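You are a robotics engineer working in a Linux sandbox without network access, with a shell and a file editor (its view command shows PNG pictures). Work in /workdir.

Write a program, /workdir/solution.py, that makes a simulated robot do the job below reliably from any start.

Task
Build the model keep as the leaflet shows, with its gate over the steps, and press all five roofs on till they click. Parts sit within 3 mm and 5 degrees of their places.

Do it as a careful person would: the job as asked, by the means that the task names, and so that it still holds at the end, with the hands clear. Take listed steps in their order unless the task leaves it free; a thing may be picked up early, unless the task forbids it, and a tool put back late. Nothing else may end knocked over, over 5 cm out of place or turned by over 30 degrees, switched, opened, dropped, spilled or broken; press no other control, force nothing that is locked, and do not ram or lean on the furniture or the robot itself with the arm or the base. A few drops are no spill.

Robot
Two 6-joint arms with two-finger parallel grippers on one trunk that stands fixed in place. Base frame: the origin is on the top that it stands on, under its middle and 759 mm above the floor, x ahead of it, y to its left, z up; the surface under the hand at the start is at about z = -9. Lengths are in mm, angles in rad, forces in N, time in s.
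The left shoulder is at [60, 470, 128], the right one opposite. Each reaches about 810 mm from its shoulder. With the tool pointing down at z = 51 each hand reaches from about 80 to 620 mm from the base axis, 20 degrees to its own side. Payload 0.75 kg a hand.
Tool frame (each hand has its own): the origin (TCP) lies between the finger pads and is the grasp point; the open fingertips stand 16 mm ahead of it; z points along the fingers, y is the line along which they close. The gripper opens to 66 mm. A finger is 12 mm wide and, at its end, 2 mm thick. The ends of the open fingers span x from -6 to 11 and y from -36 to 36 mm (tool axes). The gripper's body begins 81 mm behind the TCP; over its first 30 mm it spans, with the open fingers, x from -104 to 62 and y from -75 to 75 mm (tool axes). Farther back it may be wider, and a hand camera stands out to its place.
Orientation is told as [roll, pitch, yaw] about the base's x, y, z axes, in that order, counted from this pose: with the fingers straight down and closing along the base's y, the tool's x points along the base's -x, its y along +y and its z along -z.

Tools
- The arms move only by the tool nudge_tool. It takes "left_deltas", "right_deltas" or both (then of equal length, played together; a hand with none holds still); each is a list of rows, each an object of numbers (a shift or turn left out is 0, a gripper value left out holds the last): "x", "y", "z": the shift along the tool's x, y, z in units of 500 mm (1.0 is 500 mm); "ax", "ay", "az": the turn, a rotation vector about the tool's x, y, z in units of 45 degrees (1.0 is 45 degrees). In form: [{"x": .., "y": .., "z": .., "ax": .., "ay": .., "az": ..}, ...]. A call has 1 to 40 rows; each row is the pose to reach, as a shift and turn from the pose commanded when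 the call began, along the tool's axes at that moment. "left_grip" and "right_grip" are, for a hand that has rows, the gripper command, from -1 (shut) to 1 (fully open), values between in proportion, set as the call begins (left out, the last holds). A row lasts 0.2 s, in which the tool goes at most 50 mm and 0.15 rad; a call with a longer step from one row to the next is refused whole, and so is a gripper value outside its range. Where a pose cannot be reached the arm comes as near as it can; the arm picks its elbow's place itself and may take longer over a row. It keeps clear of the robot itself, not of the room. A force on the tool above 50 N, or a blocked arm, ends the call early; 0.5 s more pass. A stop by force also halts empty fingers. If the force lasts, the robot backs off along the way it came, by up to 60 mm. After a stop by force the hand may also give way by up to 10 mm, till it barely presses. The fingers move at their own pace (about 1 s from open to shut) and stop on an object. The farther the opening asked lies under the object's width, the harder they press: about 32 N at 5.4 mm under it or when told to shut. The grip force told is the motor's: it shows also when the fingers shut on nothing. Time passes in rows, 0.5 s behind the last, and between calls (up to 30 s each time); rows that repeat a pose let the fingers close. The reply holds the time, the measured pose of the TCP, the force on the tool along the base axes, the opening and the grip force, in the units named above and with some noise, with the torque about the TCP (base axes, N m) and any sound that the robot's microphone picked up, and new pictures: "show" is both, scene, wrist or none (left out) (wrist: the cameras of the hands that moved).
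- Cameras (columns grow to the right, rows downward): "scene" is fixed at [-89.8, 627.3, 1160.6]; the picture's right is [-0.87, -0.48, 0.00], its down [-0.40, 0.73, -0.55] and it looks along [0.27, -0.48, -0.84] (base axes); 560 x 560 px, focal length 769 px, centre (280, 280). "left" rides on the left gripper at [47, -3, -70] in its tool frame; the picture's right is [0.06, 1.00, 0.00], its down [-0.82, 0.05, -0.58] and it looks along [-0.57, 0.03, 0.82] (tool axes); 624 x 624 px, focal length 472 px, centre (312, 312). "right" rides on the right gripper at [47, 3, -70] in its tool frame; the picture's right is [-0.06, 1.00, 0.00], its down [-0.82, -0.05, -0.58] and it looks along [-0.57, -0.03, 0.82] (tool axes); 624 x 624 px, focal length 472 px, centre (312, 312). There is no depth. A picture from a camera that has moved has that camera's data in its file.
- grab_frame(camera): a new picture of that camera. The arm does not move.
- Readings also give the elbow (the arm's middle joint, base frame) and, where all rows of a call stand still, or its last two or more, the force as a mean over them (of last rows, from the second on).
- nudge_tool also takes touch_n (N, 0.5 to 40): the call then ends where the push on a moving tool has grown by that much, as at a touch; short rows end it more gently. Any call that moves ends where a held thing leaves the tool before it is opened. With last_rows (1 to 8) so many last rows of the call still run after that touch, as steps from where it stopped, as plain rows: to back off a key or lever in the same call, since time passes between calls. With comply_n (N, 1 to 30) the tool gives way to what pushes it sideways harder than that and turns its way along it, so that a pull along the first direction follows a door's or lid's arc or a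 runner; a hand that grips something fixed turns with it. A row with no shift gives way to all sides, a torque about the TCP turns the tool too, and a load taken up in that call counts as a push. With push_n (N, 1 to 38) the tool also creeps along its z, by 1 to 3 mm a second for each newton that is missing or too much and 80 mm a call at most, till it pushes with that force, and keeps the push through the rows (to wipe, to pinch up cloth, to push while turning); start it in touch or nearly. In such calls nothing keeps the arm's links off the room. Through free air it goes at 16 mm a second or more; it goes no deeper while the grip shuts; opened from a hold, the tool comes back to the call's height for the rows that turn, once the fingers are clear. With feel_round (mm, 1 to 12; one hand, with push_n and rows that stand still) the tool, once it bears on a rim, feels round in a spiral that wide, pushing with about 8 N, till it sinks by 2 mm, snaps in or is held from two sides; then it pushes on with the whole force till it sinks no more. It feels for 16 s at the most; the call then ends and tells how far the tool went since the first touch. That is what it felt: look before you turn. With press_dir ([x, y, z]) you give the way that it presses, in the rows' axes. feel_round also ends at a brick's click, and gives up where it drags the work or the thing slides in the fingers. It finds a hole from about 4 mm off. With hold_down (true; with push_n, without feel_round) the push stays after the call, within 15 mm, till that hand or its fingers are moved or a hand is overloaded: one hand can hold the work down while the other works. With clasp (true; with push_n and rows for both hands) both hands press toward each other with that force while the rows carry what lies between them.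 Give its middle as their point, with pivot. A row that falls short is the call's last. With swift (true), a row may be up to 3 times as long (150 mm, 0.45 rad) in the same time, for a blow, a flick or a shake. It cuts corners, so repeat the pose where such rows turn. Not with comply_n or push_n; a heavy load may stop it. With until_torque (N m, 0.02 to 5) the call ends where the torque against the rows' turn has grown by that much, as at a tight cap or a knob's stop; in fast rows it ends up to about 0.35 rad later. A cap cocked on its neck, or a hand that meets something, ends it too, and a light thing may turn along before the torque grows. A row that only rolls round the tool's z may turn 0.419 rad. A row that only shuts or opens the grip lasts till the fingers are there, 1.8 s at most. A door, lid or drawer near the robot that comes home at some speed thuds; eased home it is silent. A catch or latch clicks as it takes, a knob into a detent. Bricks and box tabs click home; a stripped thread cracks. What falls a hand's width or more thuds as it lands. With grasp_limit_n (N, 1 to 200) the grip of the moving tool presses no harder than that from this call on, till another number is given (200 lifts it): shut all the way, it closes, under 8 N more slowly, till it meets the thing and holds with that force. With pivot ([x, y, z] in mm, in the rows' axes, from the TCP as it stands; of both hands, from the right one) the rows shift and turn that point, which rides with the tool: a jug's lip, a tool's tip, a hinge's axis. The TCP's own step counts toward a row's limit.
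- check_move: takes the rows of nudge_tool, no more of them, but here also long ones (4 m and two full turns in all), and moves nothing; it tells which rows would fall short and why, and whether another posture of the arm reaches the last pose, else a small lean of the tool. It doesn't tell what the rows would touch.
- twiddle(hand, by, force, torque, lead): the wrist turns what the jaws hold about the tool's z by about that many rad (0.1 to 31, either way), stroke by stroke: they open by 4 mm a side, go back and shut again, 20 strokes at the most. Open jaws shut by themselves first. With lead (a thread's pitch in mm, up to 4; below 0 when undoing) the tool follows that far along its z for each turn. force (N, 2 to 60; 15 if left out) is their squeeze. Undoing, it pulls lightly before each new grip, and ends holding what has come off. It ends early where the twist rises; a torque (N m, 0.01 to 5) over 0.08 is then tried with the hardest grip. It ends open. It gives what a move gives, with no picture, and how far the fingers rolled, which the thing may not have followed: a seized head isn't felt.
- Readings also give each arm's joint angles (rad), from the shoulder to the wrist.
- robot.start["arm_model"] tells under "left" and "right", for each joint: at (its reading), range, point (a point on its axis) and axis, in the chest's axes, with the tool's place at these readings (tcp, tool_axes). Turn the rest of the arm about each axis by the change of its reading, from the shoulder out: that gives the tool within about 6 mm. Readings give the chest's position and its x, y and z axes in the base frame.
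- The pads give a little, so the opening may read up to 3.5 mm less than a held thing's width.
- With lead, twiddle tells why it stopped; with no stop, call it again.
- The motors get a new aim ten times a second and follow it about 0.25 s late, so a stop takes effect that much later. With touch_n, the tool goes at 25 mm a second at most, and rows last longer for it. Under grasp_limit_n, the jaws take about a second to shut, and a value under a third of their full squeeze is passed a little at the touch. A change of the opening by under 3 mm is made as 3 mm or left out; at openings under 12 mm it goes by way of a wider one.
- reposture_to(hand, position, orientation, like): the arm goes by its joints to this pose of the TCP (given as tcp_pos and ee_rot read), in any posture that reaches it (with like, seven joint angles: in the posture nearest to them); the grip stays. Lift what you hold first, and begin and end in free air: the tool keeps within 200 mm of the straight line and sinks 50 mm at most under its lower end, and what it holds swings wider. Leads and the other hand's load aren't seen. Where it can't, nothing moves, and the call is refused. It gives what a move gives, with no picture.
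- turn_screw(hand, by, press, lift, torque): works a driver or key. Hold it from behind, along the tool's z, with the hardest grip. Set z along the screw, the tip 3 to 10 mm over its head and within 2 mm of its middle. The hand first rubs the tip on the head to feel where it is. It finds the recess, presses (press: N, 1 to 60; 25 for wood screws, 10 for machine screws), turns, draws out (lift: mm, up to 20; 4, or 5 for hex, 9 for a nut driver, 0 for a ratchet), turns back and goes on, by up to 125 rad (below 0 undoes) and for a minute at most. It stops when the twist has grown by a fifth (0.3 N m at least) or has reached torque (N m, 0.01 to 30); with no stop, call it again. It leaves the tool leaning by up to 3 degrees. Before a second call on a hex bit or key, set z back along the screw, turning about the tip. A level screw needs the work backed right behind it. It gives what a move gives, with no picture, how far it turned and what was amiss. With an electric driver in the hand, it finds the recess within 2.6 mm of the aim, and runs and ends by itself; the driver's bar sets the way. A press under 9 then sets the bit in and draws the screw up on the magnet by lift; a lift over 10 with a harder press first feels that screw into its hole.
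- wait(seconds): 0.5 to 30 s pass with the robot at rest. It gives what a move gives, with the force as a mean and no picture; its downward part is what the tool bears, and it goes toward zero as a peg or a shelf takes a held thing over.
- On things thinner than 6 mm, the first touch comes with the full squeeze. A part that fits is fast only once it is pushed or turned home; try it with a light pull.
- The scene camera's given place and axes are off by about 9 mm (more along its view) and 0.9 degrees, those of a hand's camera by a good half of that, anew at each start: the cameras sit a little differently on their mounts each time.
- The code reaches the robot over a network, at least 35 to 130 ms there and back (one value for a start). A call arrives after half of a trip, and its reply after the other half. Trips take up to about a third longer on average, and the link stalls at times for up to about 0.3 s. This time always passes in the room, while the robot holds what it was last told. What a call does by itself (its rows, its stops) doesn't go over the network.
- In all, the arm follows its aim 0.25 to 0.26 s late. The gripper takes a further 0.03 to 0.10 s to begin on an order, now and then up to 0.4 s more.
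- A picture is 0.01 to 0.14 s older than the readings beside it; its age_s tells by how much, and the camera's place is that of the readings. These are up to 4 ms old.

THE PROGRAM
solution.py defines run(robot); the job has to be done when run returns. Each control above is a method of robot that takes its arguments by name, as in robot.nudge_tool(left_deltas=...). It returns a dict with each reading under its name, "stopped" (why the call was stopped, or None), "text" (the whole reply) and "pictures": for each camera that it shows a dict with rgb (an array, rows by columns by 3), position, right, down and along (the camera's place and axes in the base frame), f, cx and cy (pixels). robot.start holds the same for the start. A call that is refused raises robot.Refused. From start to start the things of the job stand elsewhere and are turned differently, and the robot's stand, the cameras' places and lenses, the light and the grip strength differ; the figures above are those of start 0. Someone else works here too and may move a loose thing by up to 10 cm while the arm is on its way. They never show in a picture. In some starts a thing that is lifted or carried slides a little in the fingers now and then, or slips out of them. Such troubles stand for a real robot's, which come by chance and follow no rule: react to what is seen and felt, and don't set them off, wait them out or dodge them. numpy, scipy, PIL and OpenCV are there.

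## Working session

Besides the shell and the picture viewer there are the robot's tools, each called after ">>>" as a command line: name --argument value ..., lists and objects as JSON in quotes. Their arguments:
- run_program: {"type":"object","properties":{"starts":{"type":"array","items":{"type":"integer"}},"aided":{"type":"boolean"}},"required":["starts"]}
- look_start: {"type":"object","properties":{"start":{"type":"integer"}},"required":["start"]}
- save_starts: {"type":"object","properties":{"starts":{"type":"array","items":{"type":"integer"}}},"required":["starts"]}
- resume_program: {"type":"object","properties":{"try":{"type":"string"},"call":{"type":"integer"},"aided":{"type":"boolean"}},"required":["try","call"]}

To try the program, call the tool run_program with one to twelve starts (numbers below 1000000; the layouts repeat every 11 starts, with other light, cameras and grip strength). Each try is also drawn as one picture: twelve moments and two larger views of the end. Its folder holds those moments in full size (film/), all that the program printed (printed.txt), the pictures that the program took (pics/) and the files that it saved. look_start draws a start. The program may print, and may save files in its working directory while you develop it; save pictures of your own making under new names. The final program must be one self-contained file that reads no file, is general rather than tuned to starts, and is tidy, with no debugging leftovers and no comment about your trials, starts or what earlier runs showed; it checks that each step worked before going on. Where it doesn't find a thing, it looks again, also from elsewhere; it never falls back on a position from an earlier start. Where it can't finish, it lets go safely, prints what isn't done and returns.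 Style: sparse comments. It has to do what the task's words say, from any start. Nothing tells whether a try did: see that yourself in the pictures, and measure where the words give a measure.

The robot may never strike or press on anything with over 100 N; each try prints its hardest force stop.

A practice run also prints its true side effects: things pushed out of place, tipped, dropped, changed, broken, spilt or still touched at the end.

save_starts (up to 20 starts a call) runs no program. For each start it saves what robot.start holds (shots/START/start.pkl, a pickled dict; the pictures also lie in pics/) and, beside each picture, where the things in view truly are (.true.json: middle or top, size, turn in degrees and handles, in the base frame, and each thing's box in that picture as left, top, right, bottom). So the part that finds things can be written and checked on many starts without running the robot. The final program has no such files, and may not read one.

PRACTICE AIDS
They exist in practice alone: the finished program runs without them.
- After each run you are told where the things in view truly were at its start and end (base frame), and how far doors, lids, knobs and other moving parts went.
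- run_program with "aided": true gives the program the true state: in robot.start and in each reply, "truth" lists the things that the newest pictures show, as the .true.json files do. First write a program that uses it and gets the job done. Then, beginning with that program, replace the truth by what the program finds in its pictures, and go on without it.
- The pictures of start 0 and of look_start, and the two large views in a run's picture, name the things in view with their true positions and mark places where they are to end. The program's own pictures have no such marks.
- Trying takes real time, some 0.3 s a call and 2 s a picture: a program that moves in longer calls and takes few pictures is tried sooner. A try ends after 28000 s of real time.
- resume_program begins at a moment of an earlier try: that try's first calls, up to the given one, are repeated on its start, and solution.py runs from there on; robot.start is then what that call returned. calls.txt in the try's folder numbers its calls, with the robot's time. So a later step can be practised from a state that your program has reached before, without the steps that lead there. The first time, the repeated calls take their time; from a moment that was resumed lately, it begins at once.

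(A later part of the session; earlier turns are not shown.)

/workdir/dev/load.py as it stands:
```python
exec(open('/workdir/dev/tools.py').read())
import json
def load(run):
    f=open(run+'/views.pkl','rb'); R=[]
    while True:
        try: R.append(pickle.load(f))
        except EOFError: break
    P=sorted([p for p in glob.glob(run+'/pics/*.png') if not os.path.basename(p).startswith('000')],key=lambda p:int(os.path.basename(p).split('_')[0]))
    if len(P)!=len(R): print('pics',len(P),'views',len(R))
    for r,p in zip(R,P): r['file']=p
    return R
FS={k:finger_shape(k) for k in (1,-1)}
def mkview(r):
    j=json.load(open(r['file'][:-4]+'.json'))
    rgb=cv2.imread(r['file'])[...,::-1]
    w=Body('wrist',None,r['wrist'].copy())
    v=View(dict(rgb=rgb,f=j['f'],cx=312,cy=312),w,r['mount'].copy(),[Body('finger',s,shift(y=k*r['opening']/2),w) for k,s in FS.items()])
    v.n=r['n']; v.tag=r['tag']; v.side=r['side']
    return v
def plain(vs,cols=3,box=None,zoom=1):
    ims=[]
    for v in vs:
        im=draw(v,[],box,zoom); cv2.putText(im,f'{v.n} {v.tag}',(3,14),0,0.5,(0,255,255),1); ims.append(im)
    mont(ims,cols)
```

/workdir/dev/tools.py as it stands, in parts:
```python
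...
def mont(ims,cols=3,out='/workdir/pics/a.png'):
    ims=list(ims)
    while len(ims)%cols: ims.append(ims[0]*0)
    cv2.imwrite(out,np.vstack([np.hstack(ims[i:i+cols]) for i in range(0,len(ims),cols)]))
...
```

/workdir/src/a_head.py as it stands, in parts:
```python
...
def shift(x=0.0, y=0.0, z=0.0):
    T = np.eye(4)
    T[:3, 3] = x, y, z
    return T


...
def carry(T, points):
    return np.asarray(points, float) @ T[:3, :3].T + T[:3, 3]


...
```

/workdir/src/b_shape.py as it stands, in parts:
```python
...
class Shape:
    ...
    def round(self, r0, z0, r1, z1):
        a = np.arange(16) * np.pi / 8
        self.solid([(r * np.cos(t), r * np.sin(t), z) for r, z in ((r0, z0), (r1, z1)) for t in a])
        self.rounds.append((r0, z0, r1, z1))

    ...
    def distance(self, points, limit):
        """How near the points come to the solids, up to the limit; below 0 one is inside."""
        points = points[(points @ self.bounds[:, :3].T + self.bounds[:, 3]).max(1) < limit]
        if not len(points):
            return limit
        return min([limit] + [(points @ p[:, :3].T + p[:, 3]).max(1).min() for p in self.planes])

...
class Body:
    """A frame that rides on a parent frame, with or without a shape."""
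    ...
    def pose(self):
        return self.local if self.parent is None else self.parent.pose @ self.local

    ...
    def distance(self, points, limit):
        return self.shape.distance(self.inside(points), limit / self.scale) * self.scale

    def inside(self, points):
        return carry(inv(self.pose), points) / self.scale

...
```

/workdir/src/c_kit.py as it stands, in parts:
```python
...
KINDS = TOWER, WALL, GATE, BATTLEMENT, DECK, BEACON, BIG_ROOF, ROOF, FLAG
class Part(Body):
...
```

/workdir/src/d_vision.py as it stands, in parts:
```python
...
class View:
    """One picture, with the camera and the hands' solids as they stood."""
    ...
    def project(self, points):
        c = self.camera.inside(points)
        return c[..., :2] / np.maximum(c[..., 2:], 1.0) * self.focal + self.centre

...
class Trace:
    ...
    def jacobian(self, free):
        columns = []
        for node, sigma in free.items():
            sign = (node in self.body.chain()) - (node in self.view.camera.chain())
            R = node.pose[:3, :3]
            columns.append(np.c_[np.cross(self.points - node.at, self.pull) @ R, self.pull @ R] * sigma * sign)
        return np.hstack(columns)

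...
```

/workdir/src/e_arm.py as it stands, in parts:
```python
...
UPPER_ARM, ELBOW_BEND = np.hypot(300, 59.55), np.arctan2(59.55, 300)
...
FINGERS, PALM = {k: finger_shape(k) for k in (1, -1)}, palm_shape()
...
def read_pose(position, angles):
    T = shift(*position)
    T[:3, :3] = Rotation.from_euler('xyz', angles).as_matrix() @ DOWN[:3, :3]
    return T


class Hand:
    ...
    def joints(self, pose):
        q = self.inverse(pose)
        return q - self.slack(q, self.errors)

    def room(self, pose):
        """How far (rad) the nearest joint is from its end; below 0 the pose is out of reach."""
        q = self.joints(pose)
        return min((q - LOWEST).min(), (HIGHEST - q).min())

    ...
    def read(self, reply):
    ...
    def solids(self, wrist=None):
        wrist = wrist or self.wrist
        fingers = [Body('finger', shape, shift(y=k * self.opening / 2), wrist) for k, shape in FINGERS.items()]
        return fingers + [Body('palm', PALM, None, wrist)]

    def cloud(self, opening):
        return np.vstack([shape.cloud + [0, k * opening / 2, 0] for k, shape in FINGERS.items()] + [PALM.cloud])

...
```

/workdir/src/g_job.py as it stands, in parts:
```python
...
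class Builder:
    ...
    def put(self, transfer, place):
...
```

```bash
cd /workdir && cut -c1-230 runs/008_start5/dev.txt | grep -v '^ \|^Trace' | head -100
```

```text
[40] cal 18 [1.3 1.5 3.5 2.5 2.1 2.3 1.2 1.8 2.2 0.9 1.8 1.5 2.7 2.  1.7 1.4 1.4 2.2] [254.1 -34.4  14.9] -9.6 1.0600
[46] found [('window wall', [374.0, 303.0, -2.0], -1), ('battlement', [225.0, 307.0, -2.0], -1), ('window wall', [371.0, 175.0, -2.0], -1), ('battlement', [222.0, 178.0, -2.0], -2), ('window wall', [321.0, 176.0, -2.0], -1), ('cor
[52] found [('window wall', [374.0, 303.0, -2.0], -1), ('battlement', [225.0, 307.0, -2.0], -1), ('window wall', [371.0, 175.0, -2.0], -1), ('battlement', [222.0, 178.0, -2.0], -2), ('window wall', [321.0, 176.0, -2.0], -1), ('cor
[52] == back right tower left corner tower [434.  138.   12.1] cost 1.14 lean 30 pinch [ 0.   0.  72.1] q [-1.1  0.7  1.  -0.3  1.1  0.8] room 0.44 t 93 cpu 24
[55]   fit take corner tower 202 match 0.93 like 0.93 corner tower [-0.1  0.1  0.1  0.9  0.4 -0.1]
[59]   took w 35.5 of 36.1 [ 0.  -0.   0.  -0.2  0.   1.3] 31.2
[62]   fit look_at_keep base 481 match 0.98 like 0.98 base [ 0.   0.   0.2 -0.9 -0.4 -0. ] wrist [ 0.  -0.1 -0.  -0.6 -0.5  0. ] wrist [ 0.1 -0.   0.1 -0.5 -0.6  0.3]
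[62]   fit measure_held corner tower 564 match 0.79 like 0.79 pinch [ 1.   0.3  0.1 -0.3 -0.1  0.4]
[62]   fit aim_at corner tower 1039 match 0.90 like 0.82 pinch [-0.4 -0.2 -0.5  0.2  0.1 -0.3] wrist [-0.1 -0.1 -0.   0.1 -0.5  0.3] wrist [-0.   0.   0.   0.  -0.2 -0.2]
[63]      settle aim [-0.6  1.   9.5] at [ 0.1  0.2 18.2] F [ 0.9 -1.7  0.5] w 35.5
[64]      lower aim [-1.   0.8  3.2] at [ 0.7 -0.2 13.9] F [ 0.8 -2.3  1.8] w 35.5
[65]      lower aim [ 2.3  2.1 -2. ] at [ 0.  -0.1  9.9] F [ 0.5 -1.5  1. ] w 35.5
[66]      lower aim [-1.   0.9 -8. ] at [-0.1 -0.3  3.3] F [ 1.  -2.1  0.9] w 35.5
[67]      lower aim [ 4.1  0.7 -8. ] at [ 0.4 -0.6  0.4] F [-2.2  1.5 -0.5] w 35.5
[68]      lower aim [ -1.5   0.9 -11.7] at [ 0.6 -0.8 -0.1] F [ 1.6 -1.7  1.5] w 35.5
[68]   lower -> -0.05315865696638866
[72]   fit look_at_keep base 435 match 0.99 like 0.99 base [ 0.   0.   0.   0.  -0.5 -0. ] wrist [ 0.  -0.  -0.  -0.4 -0.4  0. ] wrist [ 0.  -0.   0.  -0.3 -0.4  0.3]
[72]   fit put corner tower 534 match 0.77 like 0.77 corner tower [-0.1  0.5 -0.4  0.2 -0.4  0. ]
[72] == front right tower left corner tower [438.2 337.1  12.1] cost 0.31 lean 10 pinch [ 0.   0.  72.1] q [-1.3  0.7  0.9 -0.   1.4  0.4] room 0.47 t 122 cpu 24
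[75]   fit take corner tower 277 match 0.88 like 0.88 corner tower [-0.   0.1  0.  -0.4  0.9  0.4]
[79]   took w 35.5 of 36.1 [ 0.  -0.   0.  -0.1  0.   0.5] 30.6
[82]   fit look_at_keep base 839 match 0.91 like 0.99 base [ 0.   0.  -0.2  0.9  0.7 -0. ] wrist [ 0.  -0.  -0.1 -0.3 -0.1 -0.7] wrist [ 0.   0.1  0.1  0.1 -0.   0.2]
[82]   fit measure_held corner tower 624 match 0.76 like 0.76 pinch [ 0.   0.1  0.1 -0.9 -0.   1.1]
[82]   fit measure_held corner tower 623 match 0.77 like 0.77 pinch [ 0.   0.   0.1 -0.8 -0.   1. ]
[82]   fit aim_at corner tower 1461 match 0.89 like 0.86 pinch [-0.  -0.  -0.1  0.1  0.  -0.1] wrist [-0.2  0.  -0.  -0.1 -0.2  0.7] wrist [-0.1  0.   0.1 -0.2 -0.1 -0.2]
[83]      settle aim [ 1.7  1.8 22.3] at [ 0.2 -0.2 16.3] F [ 2.7 -9.3 -0.2] w 35.5
[84]      settle aim [ 1.8 -0.2 23.9] at [-0.1  0.7 18.6] F [-0.4  4.  -3.6] w 35.5
[85]      settle aim [ 1.   1.4 15.8] at [-0.4 -0.7 19.1] F [ 1.9 -4.4  1.7] w 35.5
[86]      settle aim [ 1.1  1.7 15.7] at [-0.3 -0.8 17.5] F [ 0.6 -6.   1.1] w 35.5
[87]      lower aim [-0.1  1.2  3.7] at [-0.5 -0.6  8. ] F [ 1.3 -3.4  0.2] w 35.5
[88]      lower aim [-0.2  1.4 -8.3] at [-0.5 -0.5  0.5] F [ 0.8 -2.3 -0.3] w 35.5
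[89]      lower aim [  0.8   2.1 -13. ] at [-0.4 -1.  -0. ] F [-0.1 -1.7  3.1] w 35.5
[89]   lower -> -0.00774728963638438
[93]   fit look_at_keep base 813 match 0.90 like 0.98 base [ 0.   0.   0.1  0.1 -0.1  0. ] wrist [ 0.   0.  -0.   0.1 -0.2  0.3] wrist [ 0.   0.1  0.   0.1 -0.2  0.1]
[93]   fit put corner tower 629 match 0.82 like 0.82 corner tower [-0.1 -0.2 -0.5 -0.  -0.4 -0.1]
[93] == back left tower left corner tower [437.  270.9  12. ] cost 0.10 lean -0 pinch [ 0.   0.  72.1] q [-1.1  0.7  1.   0.   1.5  0.7] room 0.51 t 153 cpu 26
[96]   fit take corner tower 288 match 0.87 like 0.87 corner tower [ 0.   0.5  0.  -0.9  0.8  0.5]
[100]   took w 35.7 of 36.1 [ 0.   0.2  0.  -0.4  0.   0.2] 30.9
[103]   fit look_at_keep base 1168 match 0.92 like 0.98 base [ 0.   0.  -0.  -0.   0.1 -0. ] wrist [-0.  -0.1 -0.  -0.3 -0.3 -1. ] wrist [ 0.1  0.1  0.  -0.3 -0.3  0.1]
[103]   fit measure_held corner tower 573 match 0.70 like 0.70 pinch [ 0.1 -0.3  0.1 -0.7  0.   5.2]
[103]   fit measure_held corner tower 571 match 0.71 like 0.71 pinch [ 0.1 -0.3  0.1 -0.8 -0.   5.3]
[103]   fit aim_at corner tower 1752 match 0.87 like 0.77 pinch [-0.1  0.1 -0.1 -0.1  0.   0.3] wrist [-0.1 -0.1 -0.1  0.2 -0.2  0.2] wrist [ 0.  -0.   0.   0.1  0.1 -0.1]
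[104]      settle aim [ 0.3  1.7 21.4] at [ 0.2 -1.2 16.5] F [ 3.5 -6.9 -0.1] w 35.7
[105]      settle aim [ 0.1  1.9 22.5] at [-0.9  0.2 16.2] F [ 2.  -5.1 -1.2] w 35.7
[106]      settle aim [ 1.6 -0.  19.5] at [-0.7 -0.1 18.1] F [-3.1  3.2 -3.5] w 35.7
[107]      lower aim [-0.6  1.1  4.1] at [-0.2 -0.4 11. ] F [ 1.1 -2.1  0.7] w 35.7
[108]      lower aim [-0.7  1.2 -7.2] at [-0.5  0.   0.3] F [ 0.8 -1.6  2.6] w 35.7
[109]      lower aim [  0.1   1.5 -11.7] at [-0.3 -0.3  0.3] F [ 1.3 -1.7  7. ] w 35.7
[109]   lower -> 0.3064185809254951
[113]   fit look_at_keep base 1290 match 0.93 like 0.97 base [ 0.   0.  -0.   0.1 -0.1  0. ] wrist [-0.1  0.  -0.  -0.2 -0.3  0.1] wrist [ 0.1  0.1  0.  -0.2 -0.3  0.1]
[113]   fit put corner tower 577 match 0.80 like 0.80 corner tower [-0.1 -0.2 -0.1  0.4  0.1 -0.1]
[113] == front left tower left corner tower [435.3 204.7  12. ] cost 0.09 lean -0 pinch [ 0.   0.  72.1] q [-1.3  0.4  1.5  0.   1.3  0.5] room 0.77 t 189 cpu 28
[116]   fit take corner tower 281 match 0.87 like 0.87 corner tower [-0.1  0.3  0.1 -0.8  0.4  0.6]
[121]   took w 35.7 of 36.1 [ 0.  -0.1  0.  -0.8  0.  -0. ] 31.0
[124]   fit look_at_keep base 1501 match 0.88 like 0.98 base [ 0.   0.  -0.1 -0.3 -0.5  0. ] wrist [ 0.   0.  -0.  -0.2 -0.2 -0. ] wrist [ 0.1  0.  -0.  -0.1 -0.3  0.4]
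[124]   fit measure_held corner tower 530 match 0.75 like 0.75 pinch [-0.3 -0.3 -0.2 -0.8  0.1  0.8]
[124]   fit measure_held corner tower 530 match 0.75 like 0.75 pinch [-0.3 -0.3 -0.2 -0.8  0.1  0.8]
[124]   fit aim_at corner tower 2036 match 0.85 like 0.77 pinch [ 0. -0.  0. -0. -0.  0.] wrist [ 0.   0.   0.  -0.   0.1  0. ] wrist [-0. -0. -0.  0. -0. -0.]
[125]      settle aim [ 0.2  2.  11.3] at [-0.5 -1.1 18.5] F [ 0.2 -0.2  0.6] w 35.7
[126]      settle aim [ 0.8  2.2 15. ] at [-0.7  0.6 18.3] F [-0.9  2.6 -1.2] w 35.7
[127]      settle aim [ 0.7  0.9 15.9] at [ 0.1 -0.6 18.4] F [ 0.1 -1.  -0.2] w 35.7
[128]      lower aim [-0.7  1.6  2.3] at [ 0.2 -0.   7.8] F [-0.5 -0.2  1.5] w 35.7
[129]      lower aim [-0.8  1.6 -7.8] at [0.2 0.1 0.4] F [0.4 0.2 3.7] w 35.7
[130]      lower aim [ -0.6   1.9 -11. ] at [ 0.2 -0.1  0.4] F [0.3 1.  7.8] w 35.7
[130]   lower -> 0.41510004967156533
[134]   fit look_at_keep base 1649 match 0.88 like 0.98 base [0.  0.  0.  0.1 0.2 0. ] wrist [-0.1  0.1  0.  -0.5 -0.4  0. ] wrist [ 0.1  0.  -0.  -0.2 -0.4  0.5]
[134]   fit put corner tower 569 match 0.83 like 0.83 corner tower [-0.1 -0.1  0.1 -0.2 -0.3 -0.2]
[134] == bench left window wall [320.8 175.7  -1.8] cost 0.44 lean 10 pinch [ 0.   0.  43.5] q [-1.2  0.6  1.2 -0.1  1.2  0.6] room 0.56 t 226 cpu 30
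[137]   fit take window wall 176 match 0.91 like 0.91 window wall [ 0.3 -0.   0.1  0.3  0.8 -0.1]
[141]   TEXT stopped in row 6 (left hand): the held thing left the tool; the commanded pose is now the measured one
[141] TROUBLE take stopped in row 6 (left hand): the held thing left the tool; the commanded pose is now the measured one
[141] Traceback (most recent call last):
<run_path>.Trouble: stopped in row 6 (left hand): the held thing left the tool; the commanded pose is now the measured one

[141] END built 4 t 235 cpu 30
```

```bash
cd /workdir && cut -c1-200 runs/008_start3/dev.txt | grep '==\|lower\|TROU\|cal\|TEXT' | head -40; grep -A30 Traceback runs/008_start3/dev.txt | grep File; cat > /tmp/t.py <<'E'
exec(open('/workdir/dev/load.py').read())
R=load('/workdir/runs/008_start5')
plain([mkview(r) for r in R if r['n'] in (61,62,123,124,134,137)])
f=open('/workdir/runs/008_start5/moves.pkl','rb')
while 1:
    try: m=pickle.load(f)
    except EOFError: break
    if m['n']>137: print(m['n'],m['w'],m['F'],m['who'])
E
OMP_NUM_THREADS=1 python3 /tmp/t.py
```

```text
[40] cal 18 [2.9 1.4 2.  3.3 2.  2.5 1.6 1.3 1.2 2.3 1.4 1.2 2.3 1.  2.2 2.1 1.8 2.2] [306.4  -5.4  15.3] 29.3 0.9861
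[52] == back right tower left corner tower [388.5 393.5  12.2] cost 0.51 lean 15 pinch [ 0.   0.  67.1] q [-1.   0.7  0.9 -0.   1.2  0.1] room 0.45 t 92 cpu 25
[67]      lower aim [-0.5  1.2  1.8] at [ 1.   0.2 10.8] F [ 0.  -0.4 -0.1] w 33.4
[68]      lower aim [-0.5  1.4 -9.8] at [0.1 0.3 0.3] F [-3.   2.6  0.3] w 33.4
[68]   lower -> 0.2561521690208082
[72] == front right tower left corner tower [418.1 210.5  10.6] cost 0.67 lean 15 pinch [ 0.   0.  67.1] q [-1.2  0.7  0.9  0.   1.3 -0.2] room 0.43 t 129 cpu 26
[87]      lower aim [-0.2  1.2  3.3] at [-0.3 -0.1  6.9] F [ 2.2 -4.1 -0.2] w 33.2
[88]      lower aim [ 0.3  1.3 -8.5] at [-0.4  0.2 -0.3] F [ 1.7 -3.9  6.3] w 33.2
[88]   lower -> -0.30132506931443004
[92] == back left tower left corner tower [398.3 333.1  11.3] cost 0.12 lean -0 pinch [ 0.   0.  67.1] q [-1.   0.5  1.3 -0.   1.3  0.1] room 0.70 t 156 cpu 27
[93] TROUBLE travel there is no free way for the hand
[93] == back left tower left corner tower [398.3 333.1  11.3] cost 0.12 lean -0 pinch [ 0.   0.  67.1] q [-1.   0.5  1.3 -0.   1.3  0.1] room 0.70 t 161 cpu 27
[94] TROUBLE travel there is no free way for the hand
[94] == back left tower left corner tower [398.3 333.1  11.3] cost 0.12 lean -0 pinch [ 0.   0.  67.1] q [-1.   0.5  1.3 -0.   1.3  0.1] room 0.70 t 165 cpu 27
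[95] TROUBLE travel there is no free way for the hand
[95] Traceback (most recent call last):
  File "solution.py", line 1573, in run
  File "solution.py", line 1495, in run
  File "solution.py", line 1485, in build
  File "solution.py", line 1550, in g
  File "solution.py", line 1429, in fill
  File "solution.py", line 1550, in g
  File "solution.py", line 1419, in carry_out
  File "solution.py", line 1550, in g
  File "solution.py", line 1325, in take
  File "solution.py", line 1550, in g
138 27.7 [-2.0, 3.4, -0.2] ['move', 'take', 'g']
139 27.7 [0.3, -0.2, 2.7] ['move', 'settle', 'take']
140 13.1 [-1.1, 0.6, 1.6] ['grip', 'take', 'g']
141 0.0 [0.4, 1.3, -0.3] ['move', 'take', 'g']
```

View /workdir/pics/a.png

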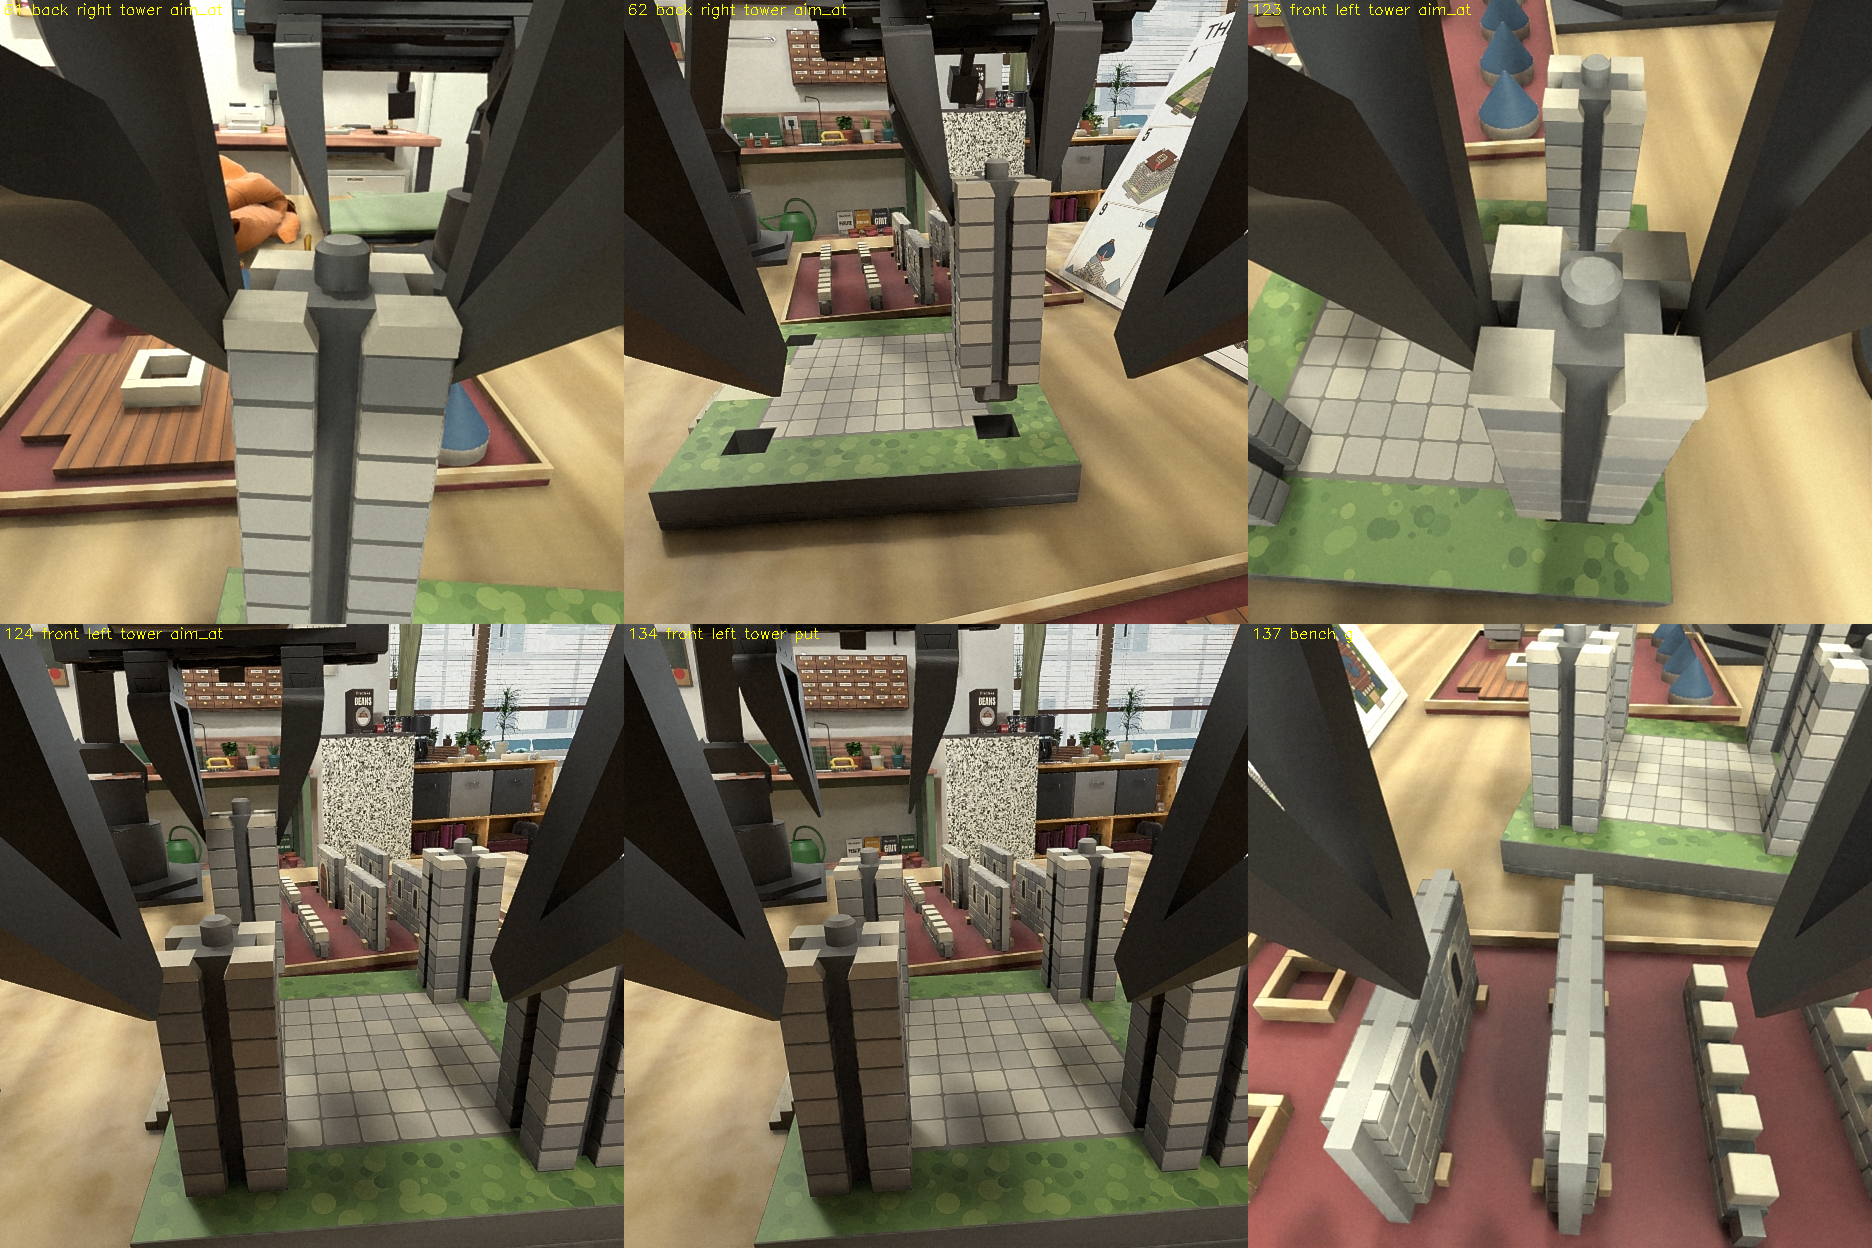

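View /workdir/runs/008_start3/film.png

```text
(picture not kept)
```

```bash
cd /workdir && cat >> dev/load.py <<'E'
def seq(p):
    f=open(p,'rb'); R=[]
    while True:
        try: R.append(pickle.load(f))
        except EOFError: return R
class FakeRobot:
    start=pickle.load(open('/workdir/shots/0/start.pkl','rb'))
    class Refused(Exception): pass
def restore(st):
    b=Builder(FakeRobot()); S=b.base.scale=st['scale']; K={k.name:k for k in KINDS}
    for h in b.hands:
        h.errors,h.mount,h.given_mount,h.aim,h.pose,h.opening,h.pinch.local=st['arms'][h.side]
        h.q=h.joints(h.pose); h.wrist.local=h.pose
    bodies=[b.base]+[Part(K[n],T,S) for n,T,_,_ in st['things'][1:]]; b.base.local=st['things'][0][1]
    for p,(n,T,w,par) in list(zip(bodies,st['things']))[1:]:
        if par>=0: p.put(T,bodies[par])
        (b.built if w=='built' else b.loose).append(p)
        if w in('left','right'): h=getattr(b,w); h.held=p; p.put(T,h.pinch)
    return b
def mkview(r,b=None):
    j=json.load(open(r['file'][:-4]+'.json')); pic=dict(rgb=cv2.imread(r['file'])[...,::-1],f=j['f'],cx=312,cy=312)
    if b is None and 'state' in r: b=restore(r['state'])
    if b is not None: h=getattr(b,r['side']); v=View(pic,h.wrist,h.mount,h.solids()[:2]+h.other.solids()); v.b=b
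    else:
        w=Body('wrist',None,r['wrist'].copy()); v=View(pic,w,r['mount'].copy(),[Body('finger',s,shift(y=k*r['opening']/2),w) for k,s in FS.items()])
    v.n=r['n']; v.tag=r['tag']; v.side=r['side']
    return v
E
cat > /tmp/t.py <<'E'
exec(open('/workdir/dev/load.py').read())
for m in seq('/workdir/runs/008_start3/moves.pkl')[-7:]: print(m['n'],m['side'],m['w'],m['F'],m['who'],(m['q']-m['aim'])*1e3)
b=restore(seq('/workdir/runs/008_start3/states.pkl')[-1][2])
for h in b.hands:
    P=carry(h.pose,h.cloud(66)); print(h.pose[:3,3],h.room(h.pose),[(t.name,round(t.distance(P,99),1)) for t in b.built+h.other.solids()])
E
OMP_NUM_THREADS=1 python3 /tmp/t.py
```

```text
87 left 33.2 [2.2, -4.1, -0.2] ['move', 'lower', 'g'] [ 0.07 25.2   0.58 -0.04  5.08  0.74]
88 left 33.2 [1.7, -3.9, 6.3] ['move', 'lower', 'g'] [-0.75 17.65  0.21 -1.04  7.79  3.87]
89 left 45.2 [1.4, -3.6, 1.4] ['grip', 'release', 'put'] [-0.67 18.02  6.34  0.98  0.74  3.87]
90 left 45.2 [-2.6, 5.9, -1.2] ['move', 'release', 'put'] [ 0.31 13.18 21.54  1.94 -1.36 -5.3 ]
93 right 65.9 [-3.3, -12.1, 40.6] ['move', 'travel', 'g'] [-26.37 -63.61 -58.89 -15.83  -7.15  -7.3 ]
94 right 65.9 [-2.9, -10.5, 41.2] ['move', 'travel', 'g'] [-19.4  -60.43 -57.    -7.83 -12.29 -14.3 ]
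95 right 65.9 [-3.6, -11.0, 38.2] ['move', 'travel', 'g'] [-19.26 -65.69 -53.17 -15.76 -11.29  -5.3 ]
[283.46 -81.72 141.13] 0.3609689374872601 [('corner tower', np.float64(53.1)), ('corner tower', np.float64(25.4)), ('finger', np.float64(6.3)), ('finger', np.float64(-3.1)), ('palm', np.float64(-4.2))]
[ 302.75 -130.46  226.33] 0.6793018691619253 [('corner tower', np.float64(99.0)), ('corner tower', np.float64(99.0)), ('finger', np.float64(52.7)), ('finger', np.float64(9.9)), ('palm', np.float64(-5.3))]
```

```bash
cd /workdir && cat > /tmp/t.py <<'E'
exec(open('/workdir/dev/load.py').read())
b=Builder(FakeRobot())
for run in ('008_start3','008_start5'):
  M=seq(f'/workdir/runs/{run}/moves.pkl'); tau=[];d=[];G=[]
  for m in M:
    h=getattr(b,m['side']); q=m['q']; tau.append(h.jacobian(q).T@np.r_[m['M'],np.array(m['F'])/1e3]); d.append(q-m['aim'])
    upper, fore = np.sin(q[1] + ELBOW_BEND), np.sin(q[1] + q[2]); hand = fore * np.cos(q[4]) + np.cos(q[1] + q[2]) * np.sin(q[4]) * np.cos(q[3]); G.append([upper,fore,hand,np.sin(q[3])*np.sin(q[4])*fore])
  tau,d,G=map(np.array,(tau,d,G))
  for j in range(6):
    A=np.c_[tau[:,j],G,np.ones(len(G))]; c=np.linalg.lstsq(A,d[:,j]*1e3,rcond=None)[0]; A2=np.c_[d[:,j],G,np.ones(len(G))]; c2=np.linalg.lstsq(A2,tau[:,j],rcond=None)[0]
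    print(run,j,'K',round(1e3/c[0],1),round(c2[0],1),c[1:],'res',(A@c-d[:,j]*1e3).std().round(2),'tau',np.percentile(abs(tau[:,j]),[50,90]))
R=load('/workdir/runs/008_start5'); ims=[]
def over(v,bodies):
    im=np.ascontiguousarray(v.rgb[...,::-1])
    for o in bodies:
        for hull in map(o.outside,o.shape.hulls):
            if v.camera.inside(hull)[:,2].min()>5: cv2.polylines(im,[cv2.convexHull(v.project(hull).astype('i4'))],True,(0,255,0))
    return im[::-1,::-1]
for r in R:
    if r['n'] in (62,71): v=mkview(r); ims.append(over(v,v.blinds[2:]))
R={r['n']:r for r in load('/workdir/runs/007_start5')}
for n,o in ((196,194),(200,198)): ims.append(over(mkview(R[n]),[Body('palm',PALM,R[o]['wrist'])]))
for k in (4,1):
    st=pickle.load(open(f'/workdir/shots/{k}/start.pkl','rb')); p=st['pictures']['scene']; C=shift(*p['position']); C[:3,:3]=np.array([p['right'],p['down'],p['along']]).T
    v=View(p,Body('w'),C,[]); ims.append(cv2.resize(over(v,[Body('palm',PALM,read_pose(st[s+'_tcp_pos'],st[s+'_ee_rot'])) for s in ('left','right')])[::-1,::-1],(624,624)))
mont(ims)
E
OMP_NUM_THREADS=1 python3 /tmp/t.py
```

```text
008_start3 0 K 131.2 52.3 [  5.58 -22.09  -3.25   7.59  20.19] res 4.71 tau [0.2  0.75]
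008_start3 1 K 200.2 150.1 [   2.78  119.45   33.63   -4.8  -105.61] res 9.44 tau [0.42 1.59]
008_start3 2 K 239.3 188.1 [  1.29 -27.31 -18.33   6.23  36.42] res 5.33 tau [1.27 1.87]
008_start3 3 K 126.7 6.7 [  0.17 -17.16  -2.95 -23.98  16.69] res 3.92 tau [0.08 0.22]
008_start3 4 K 4822.6 4.0 [  4.05 -13.7   16.7  -14.64  11.13] res 5.52 tau [0.76 1.69]
008_start3 5 K 27.0 5.5 [ 1.8   2.43  1.66 -0.62 -2.4 ] res 5.81 tau [0.04 0.08]
008_start5 0 K 1144.1 3.5 [ -0.12 -15.99  -2.65  -1.88  14.1 ] res 4.3 tau [0.2  0.45]
008_start5 1 K 226.3 35.0 [  7.43  92.43  21.98  14.87 -78.87] res 9.09 tau [0.45 1.43]
008_start5 2 K 169.5 97.8 [ -0.8  -19.95  -7.41  -4.53  27.79] res 5.46 tau [1.08 1.71]
008_start5 3 K 692.2 1.6 [  0.69   8.7    2.82 -13.04  -7.77] res 3.62 tau [0.09 0.2 ]
008_start5 4 K -1448.5 -17.3 [ -1.11  31.41  13.98   1.81 -28.39] res 4.46 tau [0.53 1.3 ]
008_start5 5 K 12.5 4.2 [ 1.62 -8.56 -4.29 -3.81  7.6 ] res 4.57 tau [0.03 0.07]
```

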